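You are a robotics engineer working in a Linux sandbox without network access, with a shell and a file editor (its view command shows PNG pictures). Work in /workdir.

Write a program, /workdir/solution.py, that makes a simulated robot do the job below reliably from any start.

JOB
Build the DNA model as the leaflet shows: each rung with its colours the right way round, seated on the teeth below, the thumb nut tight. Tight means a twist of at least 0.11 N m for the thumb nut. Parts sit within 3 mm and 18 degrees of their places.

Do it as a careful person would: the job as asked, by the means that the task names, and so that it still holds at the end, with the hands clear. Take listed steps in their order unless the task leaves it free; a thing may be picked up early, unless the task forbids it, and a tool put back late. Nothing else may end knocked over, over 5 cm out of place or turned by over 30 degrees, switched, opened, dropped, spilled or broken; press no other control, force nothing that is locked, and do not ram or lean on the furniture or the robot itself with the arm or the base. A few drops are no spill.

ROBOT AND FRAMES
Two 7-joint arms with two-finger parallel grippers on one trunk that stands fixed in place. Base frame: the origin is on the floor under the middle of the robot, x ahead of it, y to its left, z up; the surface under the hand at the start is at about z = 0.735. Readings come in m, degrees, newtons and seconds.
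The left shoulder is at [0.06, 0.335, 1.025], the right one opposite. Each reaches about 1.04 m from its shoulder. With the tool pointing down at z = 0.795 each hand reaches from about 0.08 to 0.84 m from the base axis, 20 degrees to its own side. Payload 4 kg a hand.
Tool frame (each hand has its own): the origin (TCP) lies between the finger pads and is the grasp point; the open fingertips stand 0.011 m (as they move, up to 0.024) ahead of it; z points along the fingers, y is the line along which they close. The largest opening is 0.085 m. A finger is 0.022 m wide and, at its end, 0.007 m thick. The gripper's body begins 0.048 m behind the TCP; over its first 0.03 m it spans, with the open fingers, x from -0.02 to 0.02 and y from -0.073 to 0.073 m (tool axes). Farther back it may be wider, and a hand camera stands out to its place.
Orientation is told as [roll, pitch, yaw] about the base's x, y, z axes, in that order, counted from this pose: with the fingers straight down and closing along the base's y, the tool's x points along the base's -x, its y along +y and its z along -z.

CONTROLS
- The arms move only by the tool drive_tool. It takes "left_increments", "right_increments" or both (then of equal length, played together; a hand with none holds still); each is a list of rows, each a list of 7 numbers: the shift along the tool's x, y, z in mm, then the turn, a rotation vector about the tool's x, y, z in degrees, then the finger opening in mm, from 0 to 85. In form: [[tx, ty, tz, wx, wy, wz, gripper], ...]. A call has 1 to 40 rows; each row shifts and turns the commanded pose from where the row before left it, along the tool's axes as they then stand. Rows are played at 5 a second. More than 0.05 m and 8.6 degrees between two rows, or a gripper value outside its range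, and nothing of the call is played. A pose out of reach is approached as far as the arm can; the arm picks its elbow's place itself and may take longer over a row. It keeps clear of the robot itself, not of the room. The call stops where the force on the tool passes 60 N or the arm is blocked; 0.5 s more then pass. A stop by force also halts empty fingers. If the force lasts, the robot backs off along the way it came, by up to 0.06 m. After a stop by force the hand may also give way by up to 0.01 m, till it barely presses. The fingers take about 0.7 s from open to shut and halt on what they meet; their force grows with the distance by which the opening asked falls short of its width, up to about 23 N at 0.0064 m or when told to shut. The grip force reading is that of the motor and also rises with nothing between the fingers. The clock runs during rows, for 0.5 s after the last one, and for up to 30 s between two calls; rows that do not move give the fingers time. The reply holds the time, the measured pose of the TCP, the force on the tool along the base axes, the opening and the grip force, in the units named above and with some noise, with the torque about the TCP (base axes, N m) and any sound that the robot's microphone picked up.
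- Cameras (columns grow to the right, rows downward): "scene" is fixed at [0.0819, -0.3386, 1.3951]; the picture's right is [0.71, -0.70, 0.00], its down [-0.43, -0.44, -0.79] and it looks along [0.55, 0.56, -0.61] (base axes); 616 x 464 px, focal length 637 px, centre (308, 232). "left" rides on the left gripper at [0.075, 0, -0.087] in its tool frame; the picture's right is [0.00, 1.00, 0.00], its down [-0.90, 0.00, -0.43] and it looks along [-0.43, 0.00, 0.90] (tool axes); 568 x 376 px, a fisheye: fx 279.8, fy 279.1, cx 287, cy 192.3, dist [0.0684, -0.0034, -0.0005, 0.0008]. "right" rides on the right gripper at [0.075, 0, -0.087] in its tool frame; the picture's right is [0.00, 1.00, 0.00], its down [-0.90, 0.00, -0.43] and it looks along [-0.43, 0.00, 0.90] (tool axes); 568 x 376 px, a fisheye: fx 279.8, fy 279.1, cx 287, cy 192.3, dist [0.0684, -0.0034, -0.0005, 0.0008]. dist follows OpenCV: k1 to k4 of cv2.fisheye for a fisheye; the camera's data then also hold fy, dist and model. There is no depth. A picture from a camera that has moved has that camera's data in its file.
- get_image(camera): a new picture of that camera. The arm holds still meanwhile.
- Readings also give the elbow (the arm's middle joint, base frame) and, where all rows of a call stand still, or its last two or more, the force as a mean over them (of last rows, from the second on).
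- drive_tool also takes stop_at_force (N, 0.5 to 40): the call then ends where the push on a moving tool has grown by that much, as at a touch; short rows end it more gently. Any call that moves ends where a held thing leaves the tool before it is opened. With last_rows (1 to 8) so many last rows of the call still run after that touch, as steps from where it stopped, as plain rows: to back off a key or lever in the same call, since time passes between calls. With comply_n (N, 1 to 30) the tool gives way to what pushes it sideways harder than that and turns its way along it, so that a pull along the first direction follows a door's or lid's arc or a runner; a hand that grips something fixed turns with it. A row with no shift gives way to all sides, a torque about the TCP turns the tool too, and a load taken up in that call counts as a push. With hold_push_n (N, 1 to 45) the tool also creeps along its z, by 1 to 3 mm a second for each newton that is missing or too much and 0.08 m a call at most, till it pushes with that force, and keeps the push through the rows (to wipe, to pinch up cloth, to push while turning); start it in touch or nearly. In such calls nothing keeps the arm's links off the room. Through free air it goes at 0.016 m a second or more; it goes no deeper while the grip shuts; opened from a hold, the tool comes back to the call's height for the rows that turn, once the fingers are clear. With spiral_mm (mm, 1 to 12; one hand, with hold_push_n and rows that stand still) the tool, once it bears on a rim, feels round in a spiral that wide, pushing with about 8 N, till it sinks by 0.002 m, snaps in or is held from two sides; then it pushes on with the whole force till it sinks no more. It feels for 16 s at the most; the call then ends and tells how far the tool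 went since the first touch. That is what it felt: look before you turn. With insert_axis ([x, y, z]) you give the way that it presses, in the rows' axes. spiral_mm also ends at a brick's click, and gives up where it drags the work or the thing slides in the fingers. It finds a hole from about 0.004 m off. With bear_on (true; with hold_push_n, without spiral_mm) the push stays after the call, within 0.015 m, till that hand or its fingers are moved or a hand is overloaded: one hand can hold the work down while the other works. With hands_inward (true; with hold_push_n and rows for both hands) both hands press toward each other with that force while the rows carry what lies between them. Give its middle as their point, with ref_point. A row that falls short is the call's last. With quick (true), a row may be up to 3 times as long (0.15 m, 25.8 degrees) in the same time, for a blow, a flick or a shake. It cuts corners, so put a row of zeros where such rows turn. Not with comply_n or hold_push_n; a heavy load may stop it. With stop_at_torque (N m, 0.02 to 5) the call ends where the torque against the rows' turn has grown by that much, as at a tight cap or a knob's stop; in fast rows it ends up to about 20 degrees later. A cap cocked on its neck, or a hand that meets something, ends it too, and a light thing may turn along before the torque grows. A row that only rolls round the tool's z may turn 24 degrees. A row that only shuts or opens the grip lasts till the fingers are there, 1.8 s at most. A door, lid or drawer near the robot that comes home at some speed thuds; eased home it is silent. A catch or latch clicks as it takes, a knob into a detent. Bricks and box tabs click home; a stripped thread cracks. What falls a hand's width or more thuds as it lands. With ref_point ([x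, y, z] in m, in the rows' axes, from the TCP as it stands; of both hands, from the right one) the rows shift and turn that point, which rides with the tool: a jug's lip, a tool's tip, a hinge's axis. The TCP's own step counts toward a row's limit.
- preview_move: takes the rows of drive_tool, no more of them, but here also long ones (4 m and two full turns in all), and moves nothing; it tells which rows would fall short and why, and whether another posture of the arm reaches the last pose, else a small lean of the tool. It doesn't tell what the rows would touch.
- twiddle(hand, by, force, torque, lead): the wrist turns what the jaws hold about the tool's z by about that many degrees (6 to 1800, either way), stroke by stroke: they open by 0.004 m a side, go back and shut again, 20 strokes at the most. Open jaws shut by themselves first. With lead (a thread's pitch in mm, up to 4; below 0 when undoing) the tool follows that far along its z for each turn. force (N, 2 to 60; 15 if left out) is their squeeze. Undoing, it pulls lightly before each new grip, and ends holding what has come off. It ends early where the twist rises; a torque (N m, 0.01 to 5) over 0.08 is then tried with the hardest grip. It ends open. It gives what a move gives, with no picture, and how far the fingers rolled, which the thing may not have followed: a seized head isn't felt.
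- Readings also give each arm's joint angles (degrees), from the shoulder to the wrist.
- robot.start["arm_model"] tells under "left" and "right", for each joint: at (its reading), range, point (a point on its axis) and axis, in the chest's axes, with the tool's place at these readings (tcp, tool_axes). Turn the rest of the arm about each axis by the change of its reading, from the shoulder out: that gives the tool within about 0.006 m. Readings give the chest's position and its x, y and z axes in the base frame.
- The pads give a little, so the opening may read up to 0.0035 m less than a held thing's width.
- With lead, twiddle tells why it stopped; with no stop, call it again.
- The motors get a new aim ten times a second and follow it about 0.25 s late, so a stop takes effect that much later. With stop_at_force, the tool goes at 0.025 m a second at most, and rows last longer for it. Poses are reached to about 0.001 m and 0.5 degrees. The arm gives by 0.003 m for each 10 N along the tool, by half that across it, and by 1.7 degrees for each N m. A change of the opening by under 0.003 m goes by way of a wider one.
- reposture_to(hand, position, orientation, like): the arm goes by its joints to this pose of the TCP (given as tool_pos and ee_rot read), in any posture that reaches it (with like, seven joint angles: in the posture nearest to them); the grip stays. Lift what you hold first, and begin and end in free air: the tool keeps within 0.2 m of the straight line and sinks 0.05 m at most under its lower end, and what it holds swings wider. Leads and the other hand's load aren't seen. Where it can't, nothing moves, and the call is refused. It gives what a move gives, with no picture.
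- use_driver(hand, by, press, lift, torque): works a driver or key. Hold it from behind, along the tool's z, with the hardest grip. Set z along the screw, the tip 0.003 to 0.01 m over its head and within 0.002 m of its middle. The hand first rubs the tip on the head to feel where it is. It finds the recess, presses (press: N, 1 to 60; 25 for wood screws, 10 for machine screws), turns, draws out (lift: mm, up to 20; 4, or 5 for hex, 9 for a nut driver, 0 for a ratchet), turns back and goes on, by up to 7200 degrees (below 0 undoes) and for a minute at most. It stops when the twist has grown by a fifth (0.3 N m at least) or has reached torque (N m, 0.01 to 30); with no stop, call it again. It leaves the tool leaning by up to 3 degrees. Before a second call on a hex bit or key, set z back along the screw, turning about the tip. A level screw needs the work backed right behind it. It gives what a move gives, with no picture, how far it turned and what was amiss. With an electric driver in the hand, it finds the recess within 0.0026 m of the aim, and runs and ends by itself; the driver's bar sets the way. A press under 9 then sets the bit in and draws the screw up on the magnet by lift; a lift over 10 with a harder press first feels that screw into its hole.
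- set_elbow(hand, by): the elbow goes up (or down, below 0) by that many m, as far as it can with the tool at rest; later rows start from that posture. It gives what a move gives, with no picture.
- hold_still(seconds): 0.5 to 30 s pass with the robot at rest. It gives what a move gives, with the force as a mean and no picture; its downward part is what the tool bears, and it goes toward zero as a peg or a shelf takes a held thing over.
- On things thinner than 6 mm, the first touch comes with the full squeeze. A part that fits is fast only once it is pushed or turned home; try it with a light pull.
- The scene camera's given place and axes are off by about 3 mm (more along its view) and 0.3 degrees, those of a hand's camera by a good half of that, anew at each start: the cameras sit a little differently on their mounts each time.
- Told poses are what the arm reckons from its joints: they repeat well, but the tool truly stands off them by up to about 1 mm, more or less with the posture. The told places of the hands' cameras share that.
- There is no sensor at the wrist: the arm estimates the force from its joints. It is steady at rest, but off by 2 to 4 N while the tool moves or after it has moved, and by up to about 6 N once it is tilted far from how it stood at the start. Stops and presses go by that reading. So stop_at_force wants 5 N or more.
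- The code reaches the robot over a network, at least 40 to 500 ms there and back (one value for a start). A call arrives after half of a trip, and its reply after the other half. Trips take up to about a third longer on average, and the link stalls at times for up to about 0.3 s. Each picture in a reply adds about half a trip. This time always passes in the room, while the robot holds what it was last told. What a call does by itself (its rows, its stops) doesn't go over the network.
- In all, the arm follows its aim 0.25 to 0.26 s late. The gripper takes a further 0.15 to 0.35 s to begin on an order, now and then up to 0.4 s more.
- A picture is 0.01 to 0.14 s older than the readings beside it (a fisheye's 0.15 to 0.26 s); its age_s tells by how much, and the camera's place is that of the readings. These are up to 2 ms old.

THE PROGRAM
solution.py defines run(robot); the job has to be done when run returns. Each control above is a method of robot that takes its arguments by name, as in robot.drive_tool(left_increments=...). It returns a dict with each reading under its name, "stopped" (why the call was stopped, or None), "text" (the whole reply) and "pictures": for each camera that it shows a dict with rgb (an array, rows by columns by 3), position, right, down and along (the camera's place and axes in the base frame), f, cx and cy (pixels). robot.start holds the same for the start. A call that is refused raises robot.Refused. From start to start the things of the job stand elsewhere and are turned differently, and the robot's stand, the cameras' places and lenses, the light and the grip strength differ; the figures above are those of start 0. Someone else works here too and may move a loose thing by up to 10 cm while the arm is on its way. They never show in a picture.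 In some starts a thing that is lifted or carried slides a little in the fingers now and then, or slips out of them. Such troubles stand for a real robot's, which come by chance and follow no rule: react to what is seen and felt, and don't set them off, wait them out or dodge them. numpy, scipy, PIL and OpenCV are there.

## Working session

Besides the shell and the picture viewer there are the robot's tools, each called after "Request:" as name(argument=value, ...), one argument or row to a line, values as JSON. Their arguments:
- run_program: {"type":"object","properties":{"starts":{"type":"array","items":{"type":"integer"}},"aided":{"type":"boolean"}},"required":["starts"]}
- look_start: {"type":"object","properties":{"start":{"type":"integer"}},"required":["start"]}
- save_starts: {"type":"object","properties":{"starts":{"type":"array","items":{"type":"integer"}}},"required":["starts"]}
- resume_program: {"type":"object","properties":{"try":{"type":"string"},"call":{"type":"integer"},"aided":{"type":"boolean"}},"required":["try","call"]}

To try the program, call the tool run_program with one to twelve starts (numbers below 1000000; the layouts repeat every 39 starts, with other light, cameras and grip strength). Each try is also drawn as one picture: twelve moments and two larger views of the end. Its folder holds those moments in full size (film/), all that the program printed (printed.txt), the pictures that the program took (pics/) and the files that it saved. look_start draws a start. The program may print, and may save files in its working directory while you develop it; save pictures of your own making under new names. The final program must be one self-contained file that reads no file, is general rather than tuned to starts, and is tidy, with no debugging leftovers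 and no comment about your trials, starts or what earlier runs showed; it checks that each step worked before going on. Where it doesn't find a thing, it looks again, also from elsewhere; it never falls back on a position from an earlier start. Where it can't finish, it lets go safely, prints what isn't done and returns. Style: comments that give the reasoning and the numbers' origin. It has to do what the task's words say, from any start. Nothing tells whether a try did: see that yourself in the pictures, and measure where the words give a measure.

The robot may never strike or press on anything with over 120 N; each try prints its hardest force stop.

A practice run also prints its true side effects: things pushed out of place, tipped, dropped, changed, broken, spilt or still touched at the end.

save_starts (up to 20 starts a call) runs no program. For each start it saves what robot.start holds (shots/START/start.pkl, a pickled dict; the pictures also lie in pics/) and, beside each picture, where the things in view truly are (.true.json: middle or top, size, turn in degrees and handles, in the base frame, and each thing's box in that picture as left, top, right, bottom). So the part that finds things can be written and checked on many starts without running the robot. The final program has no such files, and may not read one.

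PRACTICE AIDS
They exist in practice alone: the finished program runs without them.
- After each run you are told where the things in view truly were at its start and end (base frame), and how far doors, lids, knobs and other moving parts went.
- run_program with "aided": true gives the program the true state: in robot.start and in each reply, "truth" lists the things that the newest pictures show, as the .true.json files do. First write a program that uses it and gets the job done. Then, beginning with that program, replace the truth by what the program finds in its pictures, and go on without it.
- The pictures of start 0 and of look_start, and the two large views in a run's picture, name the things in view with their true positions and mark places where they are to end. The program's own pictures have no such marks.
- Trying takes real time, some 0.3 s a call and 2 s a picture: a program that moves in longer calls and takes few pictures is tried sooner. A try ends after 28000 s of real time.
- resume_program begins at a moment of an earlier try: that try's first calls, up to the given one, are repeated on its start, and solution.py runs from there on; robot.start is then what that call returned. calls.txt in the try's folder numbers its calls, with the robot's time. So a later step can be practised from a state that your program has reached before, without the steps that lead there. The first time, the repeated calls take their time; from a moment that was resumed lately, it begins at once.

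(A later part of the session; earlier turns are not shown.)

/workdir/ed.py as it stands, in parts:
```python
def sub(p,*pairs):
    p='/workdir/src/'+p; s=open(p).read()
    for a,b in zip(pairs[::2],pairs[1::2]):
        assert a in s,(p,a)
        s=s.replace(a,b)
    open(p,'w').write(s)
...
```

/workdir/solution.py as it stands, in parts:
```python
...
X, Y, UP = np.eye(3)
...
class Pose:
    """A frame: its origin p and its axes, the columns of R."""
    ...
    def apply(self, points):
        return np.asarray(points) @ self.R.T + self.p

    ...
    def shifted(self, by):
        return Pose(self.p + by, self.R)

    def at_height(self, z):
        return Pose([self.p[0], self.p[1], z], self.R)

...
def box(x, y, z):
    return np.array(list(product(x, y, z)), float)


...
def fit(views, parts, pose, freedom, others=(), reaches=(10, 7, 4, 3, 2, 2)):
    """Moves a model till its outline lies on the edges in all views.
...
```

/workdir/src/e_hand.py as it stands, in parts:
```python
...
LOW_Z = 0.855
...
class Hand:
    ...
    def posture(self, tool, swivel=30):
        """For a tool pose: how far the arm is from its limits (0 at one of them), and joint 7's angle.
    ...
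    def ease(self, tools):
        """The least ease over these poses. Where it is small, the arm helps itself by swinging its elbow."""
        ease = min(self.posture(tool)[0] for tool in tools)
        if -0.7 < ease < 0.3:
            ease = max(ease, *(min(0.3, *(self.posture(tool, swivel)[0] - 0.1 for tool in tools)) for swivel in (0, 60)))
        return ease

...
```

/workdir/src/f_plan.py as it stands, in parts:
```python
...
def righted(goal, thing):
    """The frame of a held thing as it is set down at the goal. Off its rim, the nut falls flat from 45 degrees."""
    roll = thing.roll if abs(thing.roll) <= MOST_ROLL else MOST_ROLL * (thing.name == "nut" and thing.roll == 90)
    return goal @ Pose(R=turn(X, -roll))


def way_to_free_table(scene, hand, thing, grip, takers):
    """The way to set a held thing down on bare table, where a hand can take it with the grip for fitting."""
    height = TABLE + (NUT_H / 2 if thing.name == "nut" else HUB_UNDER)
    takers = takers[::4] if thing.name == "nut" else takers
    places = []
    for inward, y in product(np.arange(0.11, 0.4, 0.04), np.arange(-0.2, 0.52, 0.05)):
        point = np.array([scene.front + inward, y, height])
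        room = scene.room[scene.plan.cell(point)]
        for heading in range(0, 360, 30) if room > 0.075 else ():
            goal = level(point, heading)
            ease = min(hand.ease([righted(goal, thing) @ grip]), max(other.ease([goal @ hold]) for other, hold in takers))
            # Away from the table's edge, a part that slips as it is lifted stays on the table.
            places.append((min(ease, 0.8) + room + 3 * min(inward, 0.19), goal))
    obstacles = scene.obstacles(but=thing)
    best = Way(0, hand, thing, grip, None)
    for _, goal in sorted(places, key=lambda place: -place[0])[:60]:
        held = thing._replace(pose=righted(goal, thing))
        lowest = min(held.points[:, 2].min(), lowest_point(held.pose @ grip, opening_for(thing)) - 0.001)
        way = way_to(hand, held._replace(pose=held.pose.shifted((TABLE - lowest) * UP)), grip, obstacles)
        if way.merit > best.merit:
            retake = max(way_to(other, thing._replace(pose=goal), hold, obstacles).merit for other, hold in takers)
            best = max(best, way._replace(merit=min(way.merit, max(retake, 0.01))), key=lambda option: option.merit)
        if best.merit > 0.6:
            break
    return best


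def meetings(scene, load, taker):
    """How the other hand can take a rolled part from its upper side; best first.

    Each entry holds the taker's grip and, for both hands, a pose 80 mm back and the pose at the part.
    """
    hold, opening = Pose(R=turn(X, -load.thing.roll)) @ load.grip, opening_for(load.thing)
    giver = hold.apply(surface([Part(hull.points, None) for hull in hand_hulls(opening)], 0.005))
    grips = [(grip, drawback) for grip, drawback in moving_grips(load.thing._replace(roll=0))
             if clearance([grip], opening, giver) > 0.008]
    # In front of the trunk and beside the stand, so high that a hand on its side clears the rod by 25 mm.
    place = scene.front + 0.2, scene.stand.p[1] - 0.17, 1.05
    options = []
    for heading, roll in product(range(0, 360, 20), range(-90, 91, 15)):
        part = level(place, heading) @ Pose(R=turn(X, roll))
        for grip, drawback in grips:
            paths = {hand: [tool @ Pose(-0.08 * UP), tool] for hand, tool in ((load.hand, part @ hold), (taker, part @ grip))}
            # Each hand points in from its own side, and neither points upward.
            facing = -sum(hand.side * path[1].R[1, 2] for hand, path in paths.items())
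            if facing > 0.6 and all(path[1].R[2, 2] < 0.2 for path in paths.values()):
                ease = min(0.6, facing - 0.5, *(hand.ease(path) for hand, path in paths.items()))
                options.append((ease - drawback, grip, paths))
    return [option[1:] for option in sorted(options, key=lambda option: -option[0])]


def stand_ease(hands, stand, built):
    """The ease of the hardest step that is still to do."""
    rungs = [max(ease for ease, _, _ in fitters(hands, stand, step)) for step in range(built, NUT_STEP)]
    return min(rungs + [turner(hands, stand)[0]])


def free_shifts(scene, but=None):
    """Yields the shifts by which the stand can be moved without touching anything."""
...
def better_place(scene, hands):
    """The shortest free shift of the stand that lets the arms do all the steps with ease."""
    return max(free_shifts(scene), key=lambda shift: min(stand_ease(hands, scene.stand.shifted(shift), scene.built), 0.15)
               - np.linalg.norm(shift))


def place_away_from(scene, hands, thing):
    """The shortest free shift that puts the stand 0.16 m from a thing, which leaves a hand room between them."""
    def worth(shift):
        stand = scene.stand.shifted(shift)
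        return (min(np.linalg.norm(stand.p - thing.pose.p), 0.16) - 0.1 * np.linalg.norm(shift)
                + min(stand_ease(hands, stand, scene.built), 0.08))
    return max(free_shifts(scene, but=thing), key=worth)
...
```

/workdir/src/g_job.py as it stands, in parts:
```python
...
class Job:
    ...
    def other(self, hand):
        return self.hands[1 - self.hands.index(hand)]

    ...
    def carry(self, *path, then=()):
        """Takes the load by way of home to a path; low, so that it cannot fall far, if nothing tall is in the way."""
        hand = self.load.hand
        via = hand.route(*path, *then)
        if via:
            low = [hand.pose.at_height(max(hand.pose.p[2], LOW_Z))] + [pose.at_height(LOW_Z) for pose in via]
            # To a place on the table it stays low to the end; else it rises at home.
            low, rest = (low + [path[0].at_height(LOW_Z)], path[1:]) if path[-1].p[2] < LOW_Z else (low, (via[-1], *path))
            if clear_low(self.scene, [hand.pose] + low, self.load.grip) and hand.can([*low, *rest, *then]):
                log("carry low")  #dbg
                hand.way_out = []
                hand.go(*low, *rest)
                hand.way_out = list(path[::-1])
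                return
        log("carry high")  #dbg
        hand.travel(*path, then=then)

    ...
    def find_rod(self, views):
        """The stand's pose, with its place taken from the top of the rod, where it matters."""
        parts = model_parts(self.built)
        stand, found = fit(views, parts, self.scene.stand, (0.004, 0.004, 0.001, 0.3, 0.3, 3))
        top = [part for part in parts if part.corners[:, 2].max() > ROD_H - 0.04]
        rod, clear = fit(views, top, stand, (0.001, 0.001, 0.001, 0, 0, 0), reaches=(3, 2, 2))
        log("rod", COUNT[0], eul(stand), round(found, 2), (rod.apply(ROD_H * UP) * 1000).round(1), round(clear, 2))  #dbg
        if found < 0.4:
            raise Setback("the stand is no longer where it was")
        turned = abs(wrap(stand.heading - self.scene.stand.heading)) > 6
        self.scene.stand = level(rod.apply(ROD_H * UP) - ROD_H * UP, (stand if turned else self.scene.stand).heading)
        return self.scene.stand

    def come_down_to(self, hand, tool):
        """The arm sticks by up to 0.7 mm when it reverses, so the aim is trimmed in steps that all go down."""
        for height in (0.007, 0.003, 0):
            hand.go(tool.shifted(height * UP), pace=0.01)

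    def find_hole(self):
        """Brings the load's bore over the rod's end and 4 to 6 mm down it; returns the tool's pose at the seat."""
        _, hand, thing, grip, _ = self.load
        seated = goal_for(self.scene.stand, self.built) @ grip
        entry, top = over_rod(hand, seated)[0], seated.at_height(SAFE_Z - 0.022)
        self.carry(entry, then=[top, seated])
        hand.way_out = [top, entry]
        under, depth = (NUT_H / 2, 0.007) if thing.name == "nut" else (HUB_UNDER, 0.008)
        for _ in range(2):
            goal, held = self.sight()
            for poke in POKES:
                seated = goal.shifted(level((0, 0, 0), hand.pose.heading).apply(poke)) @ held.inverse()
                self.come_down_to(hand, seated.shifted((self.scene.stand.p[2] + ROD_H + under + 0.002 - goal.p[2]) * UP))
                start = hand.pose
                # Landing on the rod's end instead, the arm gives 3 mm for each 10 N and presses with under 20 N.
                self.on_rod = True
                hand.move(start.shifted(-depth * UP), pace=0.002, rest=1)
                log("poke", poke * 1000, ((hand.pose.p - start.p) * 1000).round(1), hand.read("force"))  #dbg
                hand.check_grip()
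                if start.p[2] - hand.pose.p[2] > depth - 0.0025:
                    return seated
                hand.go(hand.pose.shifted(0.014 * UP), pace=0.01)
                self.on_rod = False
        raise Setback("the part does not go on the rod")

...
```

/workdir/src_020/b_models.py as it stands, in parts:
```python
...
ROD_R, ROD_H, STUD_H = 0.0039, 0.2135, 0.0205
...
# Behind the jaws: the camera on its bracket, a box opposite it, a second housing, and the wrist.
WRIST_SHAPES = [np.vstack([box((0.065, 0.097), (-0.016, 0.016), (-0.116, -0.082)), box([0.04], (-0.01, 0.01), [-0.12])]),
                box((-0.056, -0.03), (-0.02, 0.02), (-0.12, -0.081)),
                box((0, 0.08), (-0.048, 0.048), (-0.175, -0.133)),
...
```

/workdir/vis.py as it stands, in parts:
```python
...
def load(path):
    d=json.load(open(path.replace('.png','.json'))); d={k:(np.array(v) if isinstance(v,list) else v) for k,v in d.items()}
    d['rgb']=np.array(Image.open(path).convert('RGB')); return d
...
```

```bash
cd /workdir && cat > /tmp/p.py <<'E'
from ed import *
sub('b_models.py','''WRIST_SHAPES = [np.vstack([box((0.065, 0.097), (-0.016, 0.016), (-0.116, -0.082)), box([0.04], (-0.01, 0.01), [-0.12])]),''',
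'''WRIST_SHAPES = [np.vstack([box((0.065, 0.097), (-0.016, 0.016), (-0.116, -0.082)),
                           box([0.04], (-0.01, 0.01), [-0.12])]),''')
sub('e_hand.py','''            ease = max(ease, *(min(0.3, *(self.posture(tool, swivel)[0] - 0.1 for tool in tools)) for swivel in (0, 60)))
''','''            for swivel in (0, 60):
                ease = max(ease, min(0.3, *(self.posture(tool, swivel)[0] - 0.1 for tool in tools)))
''')
sub('f_plan.py','''            ease = min(hand.ease([righted(goal, thing) @ grip]), max(other.ease([goal @ hold]) for other, hold in takers))
''','''            ease = min(hand.ease([righted(goal, thing) @ grip]),
                       max(other.ease([goal @ hold]) for other, hold in takers))
''',
'''            paths = {hand: [tool @ Pose(-0.08 * UP), tool] for hand, tool in ((load.hand, part @ hold), (taker, part @ grip))}
''','''            tools = {load.hand: part @ hold, taker: part @ grip}
            paths = {hand: [tool @ Pose(-0.08 * UP), tool] for hand, tool in tools.items()}
''',
'''    return max(free_shifts(scene), key=lambda shift: min(stand_ease(hands, scene.stand.shifted(shift), scene.built), 0.15)
               - np.linalg.norm(shift))
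''','''    def worth(shift):
        return min(stand_ease(hands, scene.stand.shifted(shift), scene.built), 0.15) - np.linalg.norm(shift)
    return max(free_shifts(scene), key=worth)
''')
sub('g_job.py','''            low, rest = (low + [path[0].at_height(LOW_Z)], path[1:]) if path[-1].p[2] < LOW_Z else (low, (via[-1], *path))
''','''            rest = (via[-1], *path)
            if path[-1].p[2] < LOW_Z:
                low, rest = low + [path[0].at_height(LOW_Z)], path[1:]
''',
'''                self.come_down_to(hand, seated.shifted((self.scene.stand.p[2] + ROD_H + under + 0.002 - goal.p[2]) * UP))
''','''                rise = self.scene.stand.p[2] + ROD_H + under + 0.002 - goal.p[2]
                self.come_down_to(hand, seated.shifted(rise * UP))
''',
'''        rod, clear = fit(views, top,''','''        rod, _ = fit(views, top,''',
''', (rod.apply(ROD_H * UP) * 1000).round(1), round(clear, 2))  #dbg''',''', (rod.apply(ROD_H * UP) * 1000).round(1), round(_, 2))  #dbg''')
E
PYTHONPATH=. python /tmp/p.py && python mk.py final && awk 'length>120' solution.py; sed -n '/^class Job/,$p' solution.py | sed -n '150,200p'; cp -r src src_022; cp solution.py solution_022.py
```

```text
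1879 lines
        """Takes the load by way of home to a path; low, so that it cannot fall far, if nothing tall is in the way."""
        hand = self.load.hand
        via = hand.route(*path, *then)
        if via:
            low = [hand.pose.at_height(max(hand.pose.p[2], LOW_Z))] + [pose.at_height(LOW_Z) for pose in via]
            # To a place on the table it stays low to the end; else it rises at home.
            rest = (via[-1], *path)
            if path[-1].p[2] < LOW_Z:
                low, rest = low + [path[0].at_height(LOW_Z)], path[1:]
            if clear_low(self.scene, [hand.pose] + low, self.load.grip) and hand.can([*low, *rest, *then]):
                hand.way_out = []
                hand.go(*low, *rest)
                hand.way_out = list(path[::-1])
                return
        hand.travel(*path, then=then)

    def hand_over(self, takers):
        """Passes a part that is on its side or back to the other hand, which can then set it down upright."""
        giver, taker = self.load.hand, self.other(self.load.hand)
        left, right = self.hands
        self.carry(giver.home_pose())
        for grip, paths in meetings(self.scene, self.load, taker)[:12]:
            if all(hand.route(*path) for hand, path in paths.items()):
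                break
        else:
            raise Setback("the hands cannot meet")
        upright = self.load.thing._replace(roll=0)
        way = way_to_free_table(self.scene, taker, upright, grip, takers)
        if way.path is None:
            raise Setback("the table has no room for the part")
        taker.opening = opening_for(upright)
        # They meet near the right hand's home, so that hand comes first and, whatever happens, leaves last.
        try:
            for hand in (right, left):
                hand.travel(paths[hand][0], then=paths[hand][1:])
            giver.go(paths[giver][1], pace=0.02)
            giver.check_grip()
            taker.go(paths[taker][1], pace=0.005, stop_at_force=14)
            taker.grasp()
            self.load = way
            giver.set_fingers(opening_for(upright))
            for hand in (giver, taker):
                hand.go(paths[hand][0], pace=0.02)
        finally:
            left.travel(left.home_pose())
        giver.park()

    def set_down(self, takers):
        """Sets the load on free table or, where there is none, back where it came from."""
        _, hand, thing, grip, path = self.load
        entry, hover, above, tool = way_to_free_table(self.scene, hand, thing, grip, takers).path or path
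```

Request:
run_program(
  starts=[252,257,258,259,261,263,264,265,266,268,269,271],
  aided=false,
)

```text
start 252: the program ran to its end; ended at 2513 s after 1071 calls; force stops 0; side effects: none; picture: runs/022_start252/film.png
truly, at the start (base frame, m): helix stand middle [0.68, 0.15, 0.842], turned 78.0 degrees; green and red rung middle [0.49, 0.432, 0.761], turned -90.0 degrees; blue and yellow rung middle [0.662, 0.451, 0.756], turned -17.0 degrees; green and red rung middle [0.575, -0.028, 0.761], turned -90.0 degrees; blue and yellow rung middle [0.464, 0.307, 0.753], turned 99.0 degrees; blue and yellow rung middle [0.66, 0.308, 0.761], turned -90.0 degrees; green and red rung middle [0.599, -0.167, 0.753], turned -147.0 degrees; blue and yellow rung middle [0.575, 0.432, 0.761], turned -90.0 degrees; green and red rung middle [0.49, -0.028, 0.761], turned -90.0 degrees; green and red rung middle [0.66, -0.028, 0.761], turned -90.0 degrees; blue and yellow rung middle [0.575, 0.308, 0.761], turned -90.0 degrees; green and red rung middle [0.475, -0.198, 0.753], turned -160.0 degrees; thumb nut middle [0.716, -0.199, 0.742], turned 175.0 degrees; folded blue t-shirt middle [0.576, -0.417, 0.766], turned -89.0 degrees; rung board middle [0.575, -0.09, 0.747], turned -90.0 degrees; folded green t-shirt middle [0.578, -0.413, 0.745], turned -91.0 degrees
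truly, at the end (base frame, m): helix stand middle [0.681, 0.15, 0.842], turned 77.0 degrees; green and red rung middle [0.682, 0.15, 0.807], turned -33.0 degrees; blue and yellow rung middle [0.682, 0.15, 0.866], turned -74.0 degrees; green and red rung middle [0.682, 0.15, 0.881], turned 140.0 degrees; blue and yellow rung middle [0.681, 0.15, 0.911], turned 27.0 degrees; blue and yellow rung middle [0.682, 0.15, 0.822], turned 2.0 degrees; green and red rung middle [0.682, 0.15, 0.926], turned 62.0 degrees; blue and yellow rung middle [0.682, 0.15, 0.792], turned 112.0 degrees; green and red rung middle [0.681, 0.149, 0.896], turned 174.0 degrees; green and red rung middle [0.682, 0.15, 0.851], turned -109.0 degrees; blue and yellow rung middle [0.682, 0.15, 0.836], turned 36.0 degrees; green and red rung middle [0.682, 0.15, 0.777], turned 78.0 degrees; thumb nut middle [0.681, 0.15, 0.943], turned 178.0 degrees; folded blue t-shirt middle [0.576, -0.417, 0.766], turned -89.0 degrees; folded green t-shirt middle [0.578, -0.413, 0.745], turned -91.0 degrees; rung board middle [0.574, 0.37, 0.747], turned -90.0 degrees

start 257: the program ran to its end; ended at 1995 s after 1003 calls; force stops 0; side effects: none; picture: runs/022_start257/film.png
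truly, at the start (base frame, m): helix stand middle [0.726, 0.238, 0.842], turned 123.0 degrees; green and red rung middle [0.522, 0.553, 0.753], turned -99.0 degrees; blue and yellow rung middle [0.701, 0.632, 0.745], turned 131.0 degrees; green and red rung middle [0.628, 0.059, 0.761], turned -90.0 degrees; blue and yellow rung middle [0.54, 0.408, 0.761], turned -90.0 degrees; blue and yellow rung middle [0.71, 0.408, 0.761], turned -90.0 degrees; green and red rung middle [0.67, -0.068, 0.753], turned -90.0 degrees; blue and yellow rung middle [0.625, 0.532, 0.761], turned -90.0 degrees; green and red rung middle [0.445, 0.097, 0.745], turned -144.0 degrees; green and red rung middle [0.713, 0.059, 0.761], turned -90.0 degrees; blue and yellow rung middle [0.625, 0.408, 0.761], turned -90.0 degrees; green and red rung middle [0.499, -0.088, 0.748], turned 134.0 degrees; thumb nut middle [0.713, -0.065, 0.758], turned -90.0 degrees; rung board middle [0.625, 0.47, 0.747], turned -90.0 degrees; folded blue t-shirt middle [0.625, -0.317, 0.766], turned -89.0 degrees; rung board middle [0.628, -0.003, 0.747], turned -90.0 degrees
truly, at the end (base frame, m): helix stand middle [0.708, 0.228, 0.842], turned 124.0 degrees; green and red rung middle [0.709, 0.228, 0.807], turned 11.0 degrees; blue and yellow rung middle [0.709, 0.228, 0.866], turned -31.0 degrees; green and red rung middle [0.708, 0.228, 0.851], turned -65.0 degrees; blue and yellow rung middle [0.709, 0.228, 0.822], turned 46.0 degrees; blue and yellow rung middle [0.708, 0.228, 0.911], turned 71.0 degrees; green and red rung middle [0.708, 0.228, 0.896], turned -142.0 degrees; blue and yellow rung middle [0.709, 0.228, 0.792], turned 157.0 degrees; green and red rung middle [0.709, 0.228, 0.777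], turned 123.0 degrees; green and red rung middle [0.708, 0.228, 0.926], turned 106.0 degrees; blue and yellow rung middle [0.708, 0.228, 0.836], turned 80.0 degrees; green and red rung middle [0.708, 0.228, 0.881], turned -176.0 degrees; thumb nut middle [0.708, 0.228, 0.943], turned -104.0 degrees; folded blue t-shirt middle [0.625, -0.317, 0.766], turned -89.0 degrees; rung board middle [0.624, 0.47, 0.747], turned -90.0 degrees

start 258: the program ran to its end; ended at 1502 s after 723 calls; force stops 0; side effects: none; picture: runs/022_start258/film.png
truly, at the start (base frame, m): helix stand middle [0.545, 0.141, 0.842], turned -50.0 degrees; green and red rung middle [0.489, 0.446, 0.761], turned -94.0 degrees; blue and yellow rung middle [0.671, 0.477, 0.753], turned -140.0 degrees; green and red rung middle [0.575, -0.028, 0.761], turned -90.0 degrees; blue and yellow rung middle [0.48, 0.322, 0.761], turned -94.0 degrees; blue and yellow rung middle [0.65, 0.31, 0.761], turned -94.0 degrees; green and red rung middle [0.575, -0.152, 0.761], turned -90.0 degrees; blue and yellow rung middle [0.574, 0.44, 0.761], turned -94.0 degrees; green and red rung middle [0.42, -0.014, 0.748], turned 9.0 degrees; green and red rung middle [0.66, -0.028, 0.761], turned -90.0 degrees; blue and yellow rung middle [0.565, 0.316, 0.761], turned -94.0 degrees; green and red rung middle [0.482, -0.203, 0.753], turned -144.0 degrees; thumb nut middle [0.66, -0.152, 0.758], turned -90.0 degrees; folded blue t-shirt middle [0.576, -0.417, 0.766], turned -89.0 degrees; rung board middle [0.575, -0.09, 0.747], turned -90.0 degrees; folded green t-shirt middle [0.578, -0.413, 0.745], turned -91.0 degrees
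truly, at the end (base frame, m): helix stand middle [0.545, 0.141, 0.842], turned -50.0 degrees; green and red rung middle [0.545, 0.141, 0.777], turned -50.0 degrees; blue and yellow rung middle [0.545, 0.141, 0.866], turned 162.0 degrees; green and red rung middle [0.545, 0.141, 0.926], turned -63.0 degrees; blue and yellow rung middle [0.545, 0.141, 0.792], turned -14.0 degrees; blue and yellow rung middle [0.545, 0.141, 0.911], turned -98.0 degrees; green and red rung middle [0.546, 0.141, 0.881], turned 15.0 degrees; blue and yellow rung middle [0.545, 0.141, 0.821], turned -124.0 degrees; green and red rung middle [0.545, 0.141, 0.851], turned 127.0 degrees; green and red rung middle [0.545, 0.141, 0.806], turned -159.0 degrees; blue and yellow rung middle [0.545, 0.141, 0.836], turned -88.0 degrees; green and red rung middle [0.546, 0.141, 0.896], turned 49.0 degrees; thumb nut middle [0.545, 0.141, 0.943], turned -60.0 degrees; folded blue t-shirt middle [0.576, -0.417, 0.766], turned -89.0 degrees; folded green t-shirt middle [0.578, -0.413, 0.745], turned -91.0 degrees; rung board middle [0.569, 0.378, 0.747], turned -94.0 degrees

start 259: the program ran to its end; ended at 2250 s after 886 calls; force stops 0; side effects: none; picture: runs/022_start259/film.png
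truly, at the start (base frame, m): helix stand middle [0.442, 0.084, 0.842], turned 39.0 degrees; green and red rung middle [0.49, 0.401, 0.761], turned -93.0 degrees; blue and yellow rung middle [0.671, 0.434, 0.753], turned -17.0 degrees; green and red rung middle [0.591, -0.089, 0.761], turned -97.0 degrees; blue and yellow rung middle [0.483, 0.277, 0.761], turned -93.0 degrees; blue and yellow rung middle [0.653, 0.268, 0.761], turned -93.0 degrees; green and red rung middle [0.576, -0.213, 0.761], turned -97.0 degrees; blue and yellow rung middle [0.575, 0.396, 0.761], turned -93.0 degrees; green and red rung middle [0.507, -0.079, 0.761], turned -97.0 degrees; green and red rung middle [0.675, -0.1, 0.761], turned -97.0 degrees; blue and yellow rung middle [0.568, 0.272, 0.761], turned -93.0 degrees; green and red rung middle [0.492, -0.202, 0.761], turned -97.0 degrees; thumb nut middle [0.649, -0.204, 0.754], turned 124.0 degrees; rung board middle [0.584, -0.151, 0.747], turned -97.0 degrees; folded blue t-shirt middle [0.576, -0.467, 0.766], turned -89.0 degrees; folded green t-shirt middle [0.578, -0.463, 0.745], turned -91.0 degrees
truly, at the end (base frame, m): helix stand middle [0.439, 0.089, 0.842], turned -16.0 degrees; green and red rung middle [0.439, 0.09, 0.776], turned -17.0 degrees; blue and yellow rung middle [0.439, 0.089, 0.911], turned -74.0 degrees; green and red rung middle [0.439, 0.089, 0.881], turned 37.0 degrees; blue and yellow rung middle [0.439, 0.089, 0.836], turned -64.0 degrees; blue and yellow rung middle [0.439, 0.089, 0.791], turned 16.0 degrees; green and red rung middle [0.439, 0.089, 0.896], turned 72.0 degrees; blue and yellow rung middle [0.439, 0.089, 0.866], turned -178.0 degrees; green and red rung middle [0.439,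 0.089, 0.806], turned -131.0 degrees; green and red rung middle [0.439, 0.089, 0.926], turned -40.0 degrees; blue and yellow rung middle [0.439, 0.089, 0.821], turned -97.0 degrees; green and red rung middle [0.439, 0.089, 0.851], turned 149.0 degrees; thumb nut middle [0.439, 0.089, 0.942], turned -142.0 degrees; folded blue t-shirt middle [0.576, -0.467, 0.766], turned -89.0 degrees; folded green t-shirt middle [0.578, -0.463, 0.745], turned -91.0 degrees

start 261: the program ran to its end; ended at 2005 s after 967 calls; force stops 0; side effects: none; picture: runs/022_start261/film.png
truly, at the start (base frame, m): helix stand middle [0.636, 0.033, 0.842], turned 167.0 degrees; green and red rung middle [0.436, 0.366, 0.748], turned 18.0 degrees; blue and yellow rung middle [0.675, 0.352, 0.753], turned 89.0 degrees; green and red rung middle [0.575, -0.128, 0.761], turned -90.0 degrees; blue and yellow rung middle [0.428, 0.184, 0.745], turned -87.0 degrees; blue and yellow rung middle [0.681, 0.206, 0.753], turned 51.0 degrees; green and red rung middle [0.578, -0.22, 0.753], turned -7.0 degrees; blue and yellow rung middle [0.516, 0.292, 0.753], turned -178.0 degrees; green and red rung middle [0.467, -0.121, 0.753], turned 19.0 degrees; green and red rung middle [0.66, -0.128, 0.761], turned -90.0 degrees; blue and yellow rung middle [0.575, 0.208, 0.761], turned -90.0 degrees; green and red rung middle [0.49, -0.252, 0.761], turned -90.0 degrees; thumb nut middle [0.66, -0.252, 0.758], turned -90.0 degrees; rung board middle [0.575, 0.27, 0.747], turned -90.0 degrees; rung board middle [0.575, -0.19, 0.747], turned -90.0 degrees; folded blue t-shirt middle [0.576, -0.517, 0.766], turned -89.0 degrees
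truly, at the end (base frame, m): helix stand middle [0.637, 0.033, 0.842], turned 167.0 degrees; green and red rung middle [0.637, 0.032, 0.777], turned 167.0 degrees; blue and yellow rung middle [0.637, 0.033, 0.836], turned 125.0 degrees; green and red rung middle [0.637, 0.033, 0.881], turned -130.0 degrees; blue and yellow rung middle [0.637, 0.032, 0.792], turned -159.0 degrees; blue and yellow rung middle [0.637, 0.033, 0.911], turned 116.0 degrees; green and red rung middle [0.637, 0.032, 0.926], turned 151.0 degrees; blue and yellow rung middle [0.637, 0.033, 0.866], turned 15.0 degrees; green and red rung middle [0.637, 0.033, 0.851], turned -20.0 degrees; green and red rung middle [0.637, 0.033, 0.896], turned -97.0 degrees; blue and yellow rung middle [0.637, 0.033, 0.821], turned 90.0 degrees; green and red rung middle [0.637, 0.033, 0.807], turned 56.0 degrees; thumb nut middle [0.637, 0.033, 0.943], turned -67.0 degrees; folded blue t-shirt middle [0.576, -0.517, 0.766], turned -89.0 degrees; folded green t-shirt middle [0.579, -0.513, 0.745], turned -91.0 degrees

start 263: the program ran to its end; ended at 1810 s after 800 calls; force stops 0; side effects: none; picture: runs/022_start263/film.png
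truly, at the start (base frame, m): helix stand middle [0.658, 0.148, 0.842], turned 180.0 degrees; green and red rung middle [0.49, 0.432, 0.761], turned -90.0 degrees; blue and yellow rung middle [0.668, 0.479, 0.753], turned 111.0 degrees; green and red rung middle [0.575, -0.028, 0.761], turned -90.0 degrees; blue and yellow rung middle [0.49, 0.308, 0.761], turned -90.0 degrees; blue and yellow rung middle [0.66, 0.308, 0.761], turned -90.0 degrees; green and red rung middle [0.575, -0.152, 0.761], turned -90.0 degrees; blue and yellow rung middle [0.575, 0.432, 0.761], turned -90.0 degrees; green and red rung middle [0.49, -0.028, 0.761], turned -90.0 degrees; green and red rung middle [0.66, -0.028, 0.761], turned -90.0 degrees; blue and yellow rung middle [0.575, 0.308, 0.761], turned -90.0 degrees; green and red rung middle [0.468, -0.188, 0.753], turned -156.0 degrees; thumb nut middle [0.676, -0.186, 0.75], turned 115.0 degrees; rung board middle [0.575, -0.09, 0.747], turned -90.0 degrees; rung board middle [0.575, 0.37, 0.747], turned -90.0 degrees; folded blue t-shirt middle [0.575, -0.417, 0.766], turned -89.0 degrees
truly, at the end (base frame, m): helix stand middle [0.658, 0.148, 0.842], turned 180.0 degrees; green and red rung middle [0.658, 0.148, 0.776], turned 180.0 degrees; blue and yellow rung middle [0.658, 0.148, 0.911], turned 131.0 degrees; green and red rung middle [0.658, 0.148, 0.896], turned -84.0 degrees; blue and yellow rung middle [0.658, 0.148, 0.836], turned 138.0 degrees; blue and yellow rung middle [0.658, 0.148, 0.866], turned 28.0 degrees; green and red rung middle [0.658, 0.148, 0.806], turned 69.0 degrees; blue and yellow rung middle [0.658, 0.148, 0.791], turned -146.0 degrees; green and red rung middle [0.658, 0.148, 0.851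], turned -7.0 degrees; green and red rung middle [0.658, 0.148, 0.881], turned -119.0 degrees; blue and yellow rung middle [0.658, 0.148, 0.821], turned 104.0 degrees; green and red rung middle [0.658, 0.148, 0.926], turned 164.0 degrees; thumb nut middle [0.658, 0.148, 0.943], turned 154.0 degrees; folded blue t-shirt middle [0.575, -0.417, 0.766], turned -89.0 degrees; folded green t-shirt middle [0.578, -0.413, 0.745], turned -91.0 degrees; rung board middle [0.575, 0.37, 0.747], turned -90.0 degrees

start 264: the program ran to its end; ended at 2613 s after 1131 calls; force stops 0; side effects: none; picture: runs/022_start264/film.png
truly, at the start (base frame, m): helix stand middle [0.573, 0.193, 0.842], turned 66.0 degrees; green and red rung middle [0.54, 0.482, 0.761], turned -90.0 degrees; blue and yellow rung middle [0.71, 0.482, 0.761], turned -90.0 degrees; green and red rung middle [0.636, 0.021, 0.761], turned -88.0 degrees; blue and yellow rung middle [0.54, 0.358, 0.761], turned -90.0 degrees; blue and yellow rung middle [0.71, 0.358, 0.761], turned -90.0 degrees; green and red rung middle [0.641, -0.103, 0.761], turned -88.0 degrees; blue and yellow rung middle [0.584, 0.449, 0.753], turned -92.0 degrees; green and red rung middle [0.551, 0.018, 0.761], turned -88.0 degrees; green and red rung middle [0.721, 0.025, 0.761], turned -88.0 degrees; blue and yellow rung middle [0.625, 0.358, 0.761], turned -90.0 degrees; green and red rung middle [0.557, -0.106, 0.761], turned -88.0 degrees; thumb nut middle [0.726, -0.099, 0.758], turned -88.0 degrees; rung board middle [0.625, 0.42, 0.747], turned -90.0 degrees; rung board middle [0.639, -0.041, 0.747], turned -88.0 degrees; folded blue t-shirt middle [0.625, -0.367, 0.766], turned -89.0 degrees
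truly, at the end (base frame, m): helix stand middle [0.573, 0.193, 0.842], turned 66.0 degrees; green and red rung middle [0.573, 0.193, 0.777], turned 66.0 degrees; blue and yellow rung middle [0.573, 0.193, 0.866], turned -87.0 degrees; green and red rung middle [0.573, 0.193, 0.896], turned 164.0 degrees; blue and yellow rung middle [0.573, 0.193, 0.792], turned 100.0 degrees; blue and yellow rung middle [0.573, 0.193, 0.911], turned 19.0 degrees; green and red rung middle [0.573, 0.193, 0.851], turned -122.0 degrees; blue and yellow rung middle [0.573, 0.193, 0.836], turned 23.0 degrees; green and red rung middle [0.573, 0.193, 0.881], turned 128.0 degrees; green and red rung middle [0.573, 0.193, 0.926], turned 54.0 degrees; blue and yellow rung middle [0.573, 0.193, 0.822], turned -11.0 degrees; green and red rung middle [0.573, 0.193, 0.807], turned -46.0 degrees; thumb nut middle [0.573, 0.193, 0.943], turned -54.0 degrees; folded blue t-shirt middle [0.625, -0.367, 0.766], turned -89.0 degrees; folded green t-shirt middle [0.628, -0.363, 0.745], turned -91.0 degrees

start 265: the program ran to its end; ended at 2109 s after 955 calls; force stops 0; side effects: none; picture: runs/022_start265/film.png
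truly, at the start (base frame, m): helix stand middle [0.686, 0.139, 0.842], turned -71.0 degrees; green and red rung middle [0.49, 0.432, 0.761], turned -90.0 degrees; blue and yellow rung middle [0.711, 0.424, 0.748], turned -124.0 degrees; green and red rung middle [0.58, -0.03, 0.761], turned -87.0 degrees; blue and yellow rung middle [0.49, 0.308, 0.761], turned -90.0 degrees; blue and yellow rung middle [0.715, 0.298, 0.748], turned -27.0 degrees; green and red rung middle [0.585, -0.154, 0.761], turned -87.0 degrees; blue and yellow rung middle [0.575, 0.432, 0.761], turned -90.0 degrees; green and red rung middle [0.495, -0.034, 0.761], turned -87.0 degrees; green and red rung middle [0.712, -0.028, 0.748], turned -52.0 degrees; blue and yellow rung middle [0.575, 0.308, 0.761], turned -90.0 degrees; green and red rung middle [0.5, -0.157, 0.761], turned -87.0 degrees; thumb nut middle [0.67, -0.15, 0.758], turned -87.0 degrees; rung board middle [0.583, -0.092, 0.747], turned -87.0 degrees; folded blue t-shirt middle [0.576, -0.417, 0.766], turned -89.0 degrees; folded green t-shirt middle [0.578, -0.413, 0.745], turned -91.0 degrees
truly, at the end (base frame, m): helix stand middle [0.687, 0.138, 0.842], turned -71.0 degrees; green and red rung middle [0.687, 0.138, 0.777], turned -71.0 degrees; blue and yellow rung middle [0.687, 0.138, 0.911], turned -121.0 degrees; green and red rung middle [0.687, 0.138, 0.896], turned 24.0 degrees; blue and yellow rung middle [0.687, 0.138, 0.836], turned -113.0 degrees; blue and yellow rung middle [0.687, 0.138, 0.866], turned 136.0 degrees; green and red rung middle [0.687, 0.138, 0.881], turned -10.0 degrees; blue and yellow rung middle [0.687, 0.138, 0.821], turned -147.0 degrees; green and red rung middle [0.687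, 0.138, 0.807], turned 178.0 degrees; green and red rung middle [0.686, 0.138, 0.926], turned -86.0 degrees; blue and yellow rung middle [0.687, 0.138, 0.792], turned -36.0 degrees; green and red rung middle [0.687, 0.138, 0.851], turned 101.0 degrees; thumb nut middle [0.687, 0.138, 0.943], turned -92.0 degrees; folded blue t-shirt middle [0.576, -0.417, 0.766], turned -89.0 degrees; folded green t-shirt middle [0.578, -0.413, 0.745], turned -91.0 degrees; rung board middle [0.575, 0.37, 0.747], turned -90.0 degrees

start 266: the program ran to its end; ended at 1825 s after 923 calls; force stops 0; side effects: none; picture: runs/022_start266/film.png
truly, at the start (base frame, m): helix stand middle [0.682, 0.079, 0.842], turned 95.0 degrees; green and red rung middle [0.49, 0.382, 0.761], turned -90.0 degrees; blue and yellow rung middle [0.684, 0.388, 0.753], turned 88.0 degrees; green and red rung middle [0.59, -0.078, 0.761], turned -98.0 degrees; blue and yellow rung middle [0.49, 0.258, 0.761], turned -90.0 degrees; blue and yellow rung middle [0.716, 0.253, 0.748], turned 24.0 degrees; green and red rung middle [0.573, -0.201, 0.761], turned -98.0 degrees; blue and yellow rung middle [0.575, 0.382, 0.761], turned -90.0 degrees; green and red rung middle [0.489, -0.063, 0.756], turned -108.0 degrees; green and red rung middle [0.674, -0.089, 0.761], turned -98.0 degrees; blue and yellow rung middle [0.575, 0.258, 0.761], turned -90.0 degrees; green and red rung middle [0.489, -0.189, 0.761], turned -98.0 degrees; thumb nut middle [0.697, -0.243, 0.746], turned 5.0 degrees; rung board middle [0.575, 0.32, 0.747], turned -90.0 degrees; rung board middle [0.582, -0.139, 0.747], turned -98.0 degrees; folded blue t-shirt middle [0.576, -0.467, 0.766], turned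 -89.0 degrees
truly, at the end (base frame, m): helix stand middle [0.672, 0.097, 0.842], turned 92.0 degrees; green and red rung middle [0.672, 0.097, 0.777], turned 92.0 degrees; blue and yellow rung middle [0.672, 0.097, 0.911], turned 42.0 degrees; green and red rung middle [0.672, 0.097, 0.896], turned -172.0 degrees; blue and yellow rung middle [0.672, 0.097, 0.866], turned -59.0 degrees; blue and yellow rung middle [0.672, 0.097, 0.836], turned 52.0 degrees; green and red rung middle [0.672, 0.097, 0.881], turned 154.0 degrees; blue and yellow rung middle [0.673, 0.097, 0.792], turned 126.0 degrees; green and red rung middle [0.672, 0.097, 0.926], turned 76.0 degrees; green and red rung middle [0.672, 0.097, 0.851], turned -93.0 degrees; blue and yellow rung middle [0.672, 0.097, 0.821], turned 17.0 degrees; green and red rung middle [0.672, 0.097, 0.806], turned -18.0 degrees; thumb nut middle [0.672, 0.097, 0.943], turned 11.0 degrees; folded blue t-shirt middle [0.576, -0.467, 0.766], turned -89.0 degrees; folded green t-shirt middle [0.578, -0.463, 0.745], turned -91.0 degrees

start 268: the program ran to its end; ended at 1775 s after 912 calls; force stops 0; side effects: none; picture: runs/022_start268/film.png
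truly, at the start (base frame, m): helix stand middle [0.681, 0.087, 0.842], turned 126.0 degrees; green and red rung middle [0.485, 0.389, 0.761], turned -90.0 degrees; blue and yellow rung middle [0.672, 0.455, 0.748], turned 155.0 degrees; green and red rung middle [0.581, -0.092, 0.761], turned -94.0 degrees; blue and yellow rung middle [0.485, 0.265, 0.761], turned -90.0 degrees; blue and yellow rung middle [0.655, 0.264, 0.761], turned -90.0 degrees; green and red rung middle [0.571, -0.216, 0.761], turned -94.0 degrees; blue and yellow rung middle [0.57, 0.389, 0.761], turned -90.0 degrees; green and red rung middle [0.496, -0.085, 0.761], turned -94.0 degrees; green and red rung middle [0.665, -0.098, 0.761], turned -94.0 degrees; blue and yellow rung middle [0.57, 0.265, 0.761], turned -90.0 degrees; green and red rung middle [0.486, -0.209, 0.761], turned -94.0 degrees; thumb nut middle [0.656, -0.222, 0.758], turned -94.0 degrees; rung board middle [0.576, -0.154, 0.747], turned -94.0 degrees; rung board middle [0.57, 0.327, 0.747], turned -90.0 degrees; folded blue t-shirt middle [0.576, -0.467, 0.766], turned -89.0 degrees
truly, at the end (base frame, m): helix stand middle [0.672, 0.108, 0.842], turned 126.0 degrees; green and red rung middle [0.672, 0.108, 0.777], turned 126.0 degrees; blue and yellow rung middle [0.672, 0.108, 0.911], turned 73.0 degrees; green and red rung middle [0.672, 0.108, 0.926], turned 108.0 degrees; blue and yellow rung middle [0.672, 0.108, 0.821], turned 49.0 degrees; blue and yellow rung middle [0.672, 0.108, 0.836], turned 83.0 degrees; green and red rung middle [0.672, 0.108, 0.896], turned -141.0 degrees; blue and yellow rung middle [0.672, 0.108, 0.866], turned -28.0 degrees; green and red rung middle [0.672, 0.108, 0.851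], turned -63.0 degrees; green and red rung middle [0.672, 0.108, 0.881], turned -175.0 degrees; blue and yellow rung middle [0.672, 0.108, 0.792], turned 160.0 degrees; green and red rung middle [0.672, 0.108, 0.807], turned 15.0 degrees; thumb nut middle [0.672, 0.108, 0.943], turned -95.0 degrees; folded blue t-shirt middle [0.576, -0.467, 0.766], turned -89.0 degrees; folded green t-shirt middle [0.578, -0.463, 0.745], turned -91.0 degrees

start 269: the program ran to its end; ended at 1799 s after 842 calls; force stops 0; side effects: none; picture: runs/022_start269/film.png
truly, at the start (base frame, m): helix stand middle [0.507, 0.15, 0.842], turned 60.0 degrees; green and red rung middle [0.49, 0.432, 0.761], turned -90.0 degrees; blue and yellow rung middle [0.651, 0.473, 0.753], turned -126.0 degrees; green and red rung middle [0.575, -0.028, 0.761], turned -90.0 degrees; blue and yellow rung middle [0.49, 0.308, 0.761], turned -90.0 degrees; blue and yellow rung middle [0.66, 0.308, 0.761], turned -90.0 degrees; green and red rung middle [0.575, -0.152, 0.761], turned -90.0 degrees; blue and yellow rung middle [0.575, 0.432, 0.761], turned -90.0 degrees; green and red rung middle [0.49, -0.028, 0.761], turned -90.0 degrees; green and red rung middle [0.66, -0.028, 0.761], turned -90.0 degrees; blue and yellow rung middle [0.575, 0.308, 0.761], turned -90.0 degrees; green and red rung middle [0.479, -0.203, 0.753], turned -35.0 degrees; thumb nut middle [0.681, -0.152, 0.754], turned -168.0 degrees; folded blue t-shirt middle [0.576, -0.417, 0.766], turned -89.0 degrees; folded green t-shirt middle [0.578, -0.413, 0.745], turned -91.0 degrees; rung board middle [0.575, -0.09, 0.747], turned -90.0 degrees
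truly, at the end (base frame, m): helix stand middle [0.509, 0.148, 0.842], turned 58.0 degrees; green and red rung middle [0.51, 0.148, 0.777], turned 58.0 degrees; blue and yellow rung middle [0.509, 0.148, 0.911], turned 4.0 degrees; green and red rung middle [0.509, 0.148, 0.926], turned 38.0 degrees; blue and yellow rung middle [0.509, 0.148, 0.822], turned -21.0 degrees; blue and yellow rung middle [0.509, 0.148, 0.866], turned -98.0 degrees; green and red rung middle [0.51, 0.148, 0.807], turned -55.0 degrees; blue and yellow rung middle [0.51, 0.148, 0.792], turned 92.0 degrees; green and red rung middle [0.51, 0.148, 0.896], turned 150.0 degrees; green and red rung middle [0.509, 0.148, 0.851], turned -133.0 degrees; blue and yellow rung middle [0.509, 0.148, 0.836], turned 14.0 degrees; green and red rung middle [0.509, 0.148, 0.881], turned 116.0 degrees; thumb nut middle [0.509, 0.148, 0.943], turned -102.0 degrees; folded blue t-shirt middle [0.576, -0.417, 0.766], turned -89.0 degrees; folded green t-shirt middle [0.578, -0.413, 0.745], turned -91.0 degrees; rung board middle [0.575, 0.37, 0.747], turned -90.0 degrees

start 271: the program ran to its end; ended at 1937 s after 933 calls; force stops 0; side effects: none; picture: runs/022_start271/film.png
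truly, at the start (base frame, m): helix stand middle [0.601, 0.14, 0.842], turned 126.0 degrees; green and red rung middle [0.419, 0.493, 0.745], turned -56.0 degrees; blue and yellow rung middle [0.695, 0.491, 0.751], turned 169.0 degrees; green and red rung middle [0.575, -0.028, 0.761], turned -90.0 degrees; blue and yellow rung middle [0.486, 0.327, 0.761], turned -90.0 degrees; blue and yellow rung middle [0.656, 0.326, 0.761], turned -90.0 degrees; green and red rung middle [0.575, -0.152, 0.761], turned -90.0 degrees; blue and yellow rung middle [0.572, 0.45, 0.761], turned -90.0 degrees; green and red rung middle [0.49, -0.028, 0.761], turned -90.0 degrees; green and red rung middle [0.66, -0.028, 0.761], turned -90.0 degrees; blue and yellow rung middle [0.571, 0.326, 0.761], turned -90.0 degrees; green and red rung middle [0.481, -0.219, 0.748], turned 118.0 degrees; thumb nut middle [0.719, -0.183, 0.742], turned 93.0 degrees; rung board middle [0.575, -0.09, 0.747], turned -90.0 degrees; folded blue t-shirt middle [0.576, -0.417, 0.766], turned -89.0 degrees; folded green t-shirt middle [0.578, -0.413, 0.745], turned -91.0 degrees
truly, at the end (base frame, m): helix stand middle [0.601, 0.136, 0.842], turned 121.0 degrees; green and red rung middle [0.601, 0.136, 0.777], turned 121.0 degrees; blue and yellow rung middle [0.601, 0.137, 0.911], turned 71.0 degrees; green and red rung middle [0.601, 0.137, 0.896], turned -143.0 degrees; blue and yellow rung middle [0.601, 0.137, 0.836], turned 78.0 degrees; blue and yellow rung middle [0.601, 0.137, 0.866], turned -32.0 degrees; green and red rung middle [0.602, 0.136, 0.807], turned 10.0 degrees; blue and yellow rung middle [0.602, 0.137, 0.792], turned 155.0 degrees; green and red rung middle [0.601, 0.137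, 0.881], turned -177.0 degrees; green and red rung middle [0.601, 0.137, 0.851], turned -67.0 degrees; blue and yellow rung middle [0.602, 0.137, 0.822], turned 44.0 degrees; green and red rung middle [0.601, 0.137, 0.926], turned 105.0 degrees; thumb nut middle [0.601, 0.136, 0.943], turned 119.0 degrees; folded blue t-shirt middle [0.576, -0.417, 0.766], turned -89.0 degrees; folded green t-shirt middle [0.578, -0.413, 0.745], turned -91.0 degrees; rung board middle [0.571, 0.388, 0.747], turned -90.0 degrees
```

```bash
cd /workdir && ls runs/022_start259 runs/022_start259/film | head -40; for d in runs/022_start*; do echo "$d printed: $(cat $d/printed.txt 2>/dev/null | wc -c)"; done; tail -45 runs/022_start259/calls.txt | cut -c1-220
```

```text
runs/022_start259:
calls.txt
film
film.png
pics
printed.txt
solution.py

runs/022_start259/film:
00_0s.png
01_52s.png
02_117s.png
03_198s.png
04_328s.png
05_523s.png
06_727s.png
07_955s.png
08_1178s.png
09_1448s.png
10_1787s.png
11_2250s.png
runs/022_start252 printed: 0
runs/022_start257 printed: 0
runs/022_start258 printed: 0
runs/022_start259 printed: 0
runs/022_start261 printed: 0
runs/022_start263 printed: 0
runs/022_start264 printed: 0
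runs/022_start265 printed: 0
runs/022_start266 printed: 0
runs/022_start268 printed: 0
runs/022_start269 printed: 0
runs/022_start271 printed: 0
842 2111.6 s drive_tool
843 2112.1 s preview_move
844 2119.4 s drive_tool
845 2119.8 s get_image
846 2122.8 s drive_tool
847 2123.2 s get_image
848 2126.2 s drive_tool
849 2126.6 s get_image
850 2127.2 s preview_move
851 2131.2 s drive_tool
852 2131.6 s preview_move
853 2140.3 s drive_tool
854 2140.8 s get_image
855 2143.7 s drive_tool
856 2144.1 s get_image
857 2147.1 s drive_tool
858 2147.5 s get_image
859 2176.2 s preview_move
860 2185.9 s drive_tool
861 2188.8 s drive_tool
862 2192.2 s drive_tool
863 2194.7 s drive_tool
864 2195.1 s preview_move
865 2202.6 s drive_tool
866 2204.1 s drive_tool
867 2204.5 s get_image
868 2206.5 s drive_tool
869 2206.9 s get_image
870 2209.3 s drive_tool
871 2210.6 s drive_tool
872 2211.7 s drive_tool
873 2212.8 s drive_tool
874 2226.3 s twiddle
875 2227.9 s drive_tool
876 2229.6 s drive_tool
877 2230.8 s drive_tool
878 2232.5 s drive_tool
879 2232.9 s get_image
880 2234.9 s drive_tool
881 2235.3 s get_image
882 2236.5 s preview_move
883 2240.7 s drive_tool
884 2244.2 s drive_tool
885 2244.6 s preview_move
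886 2249.5 s drive_tool
```

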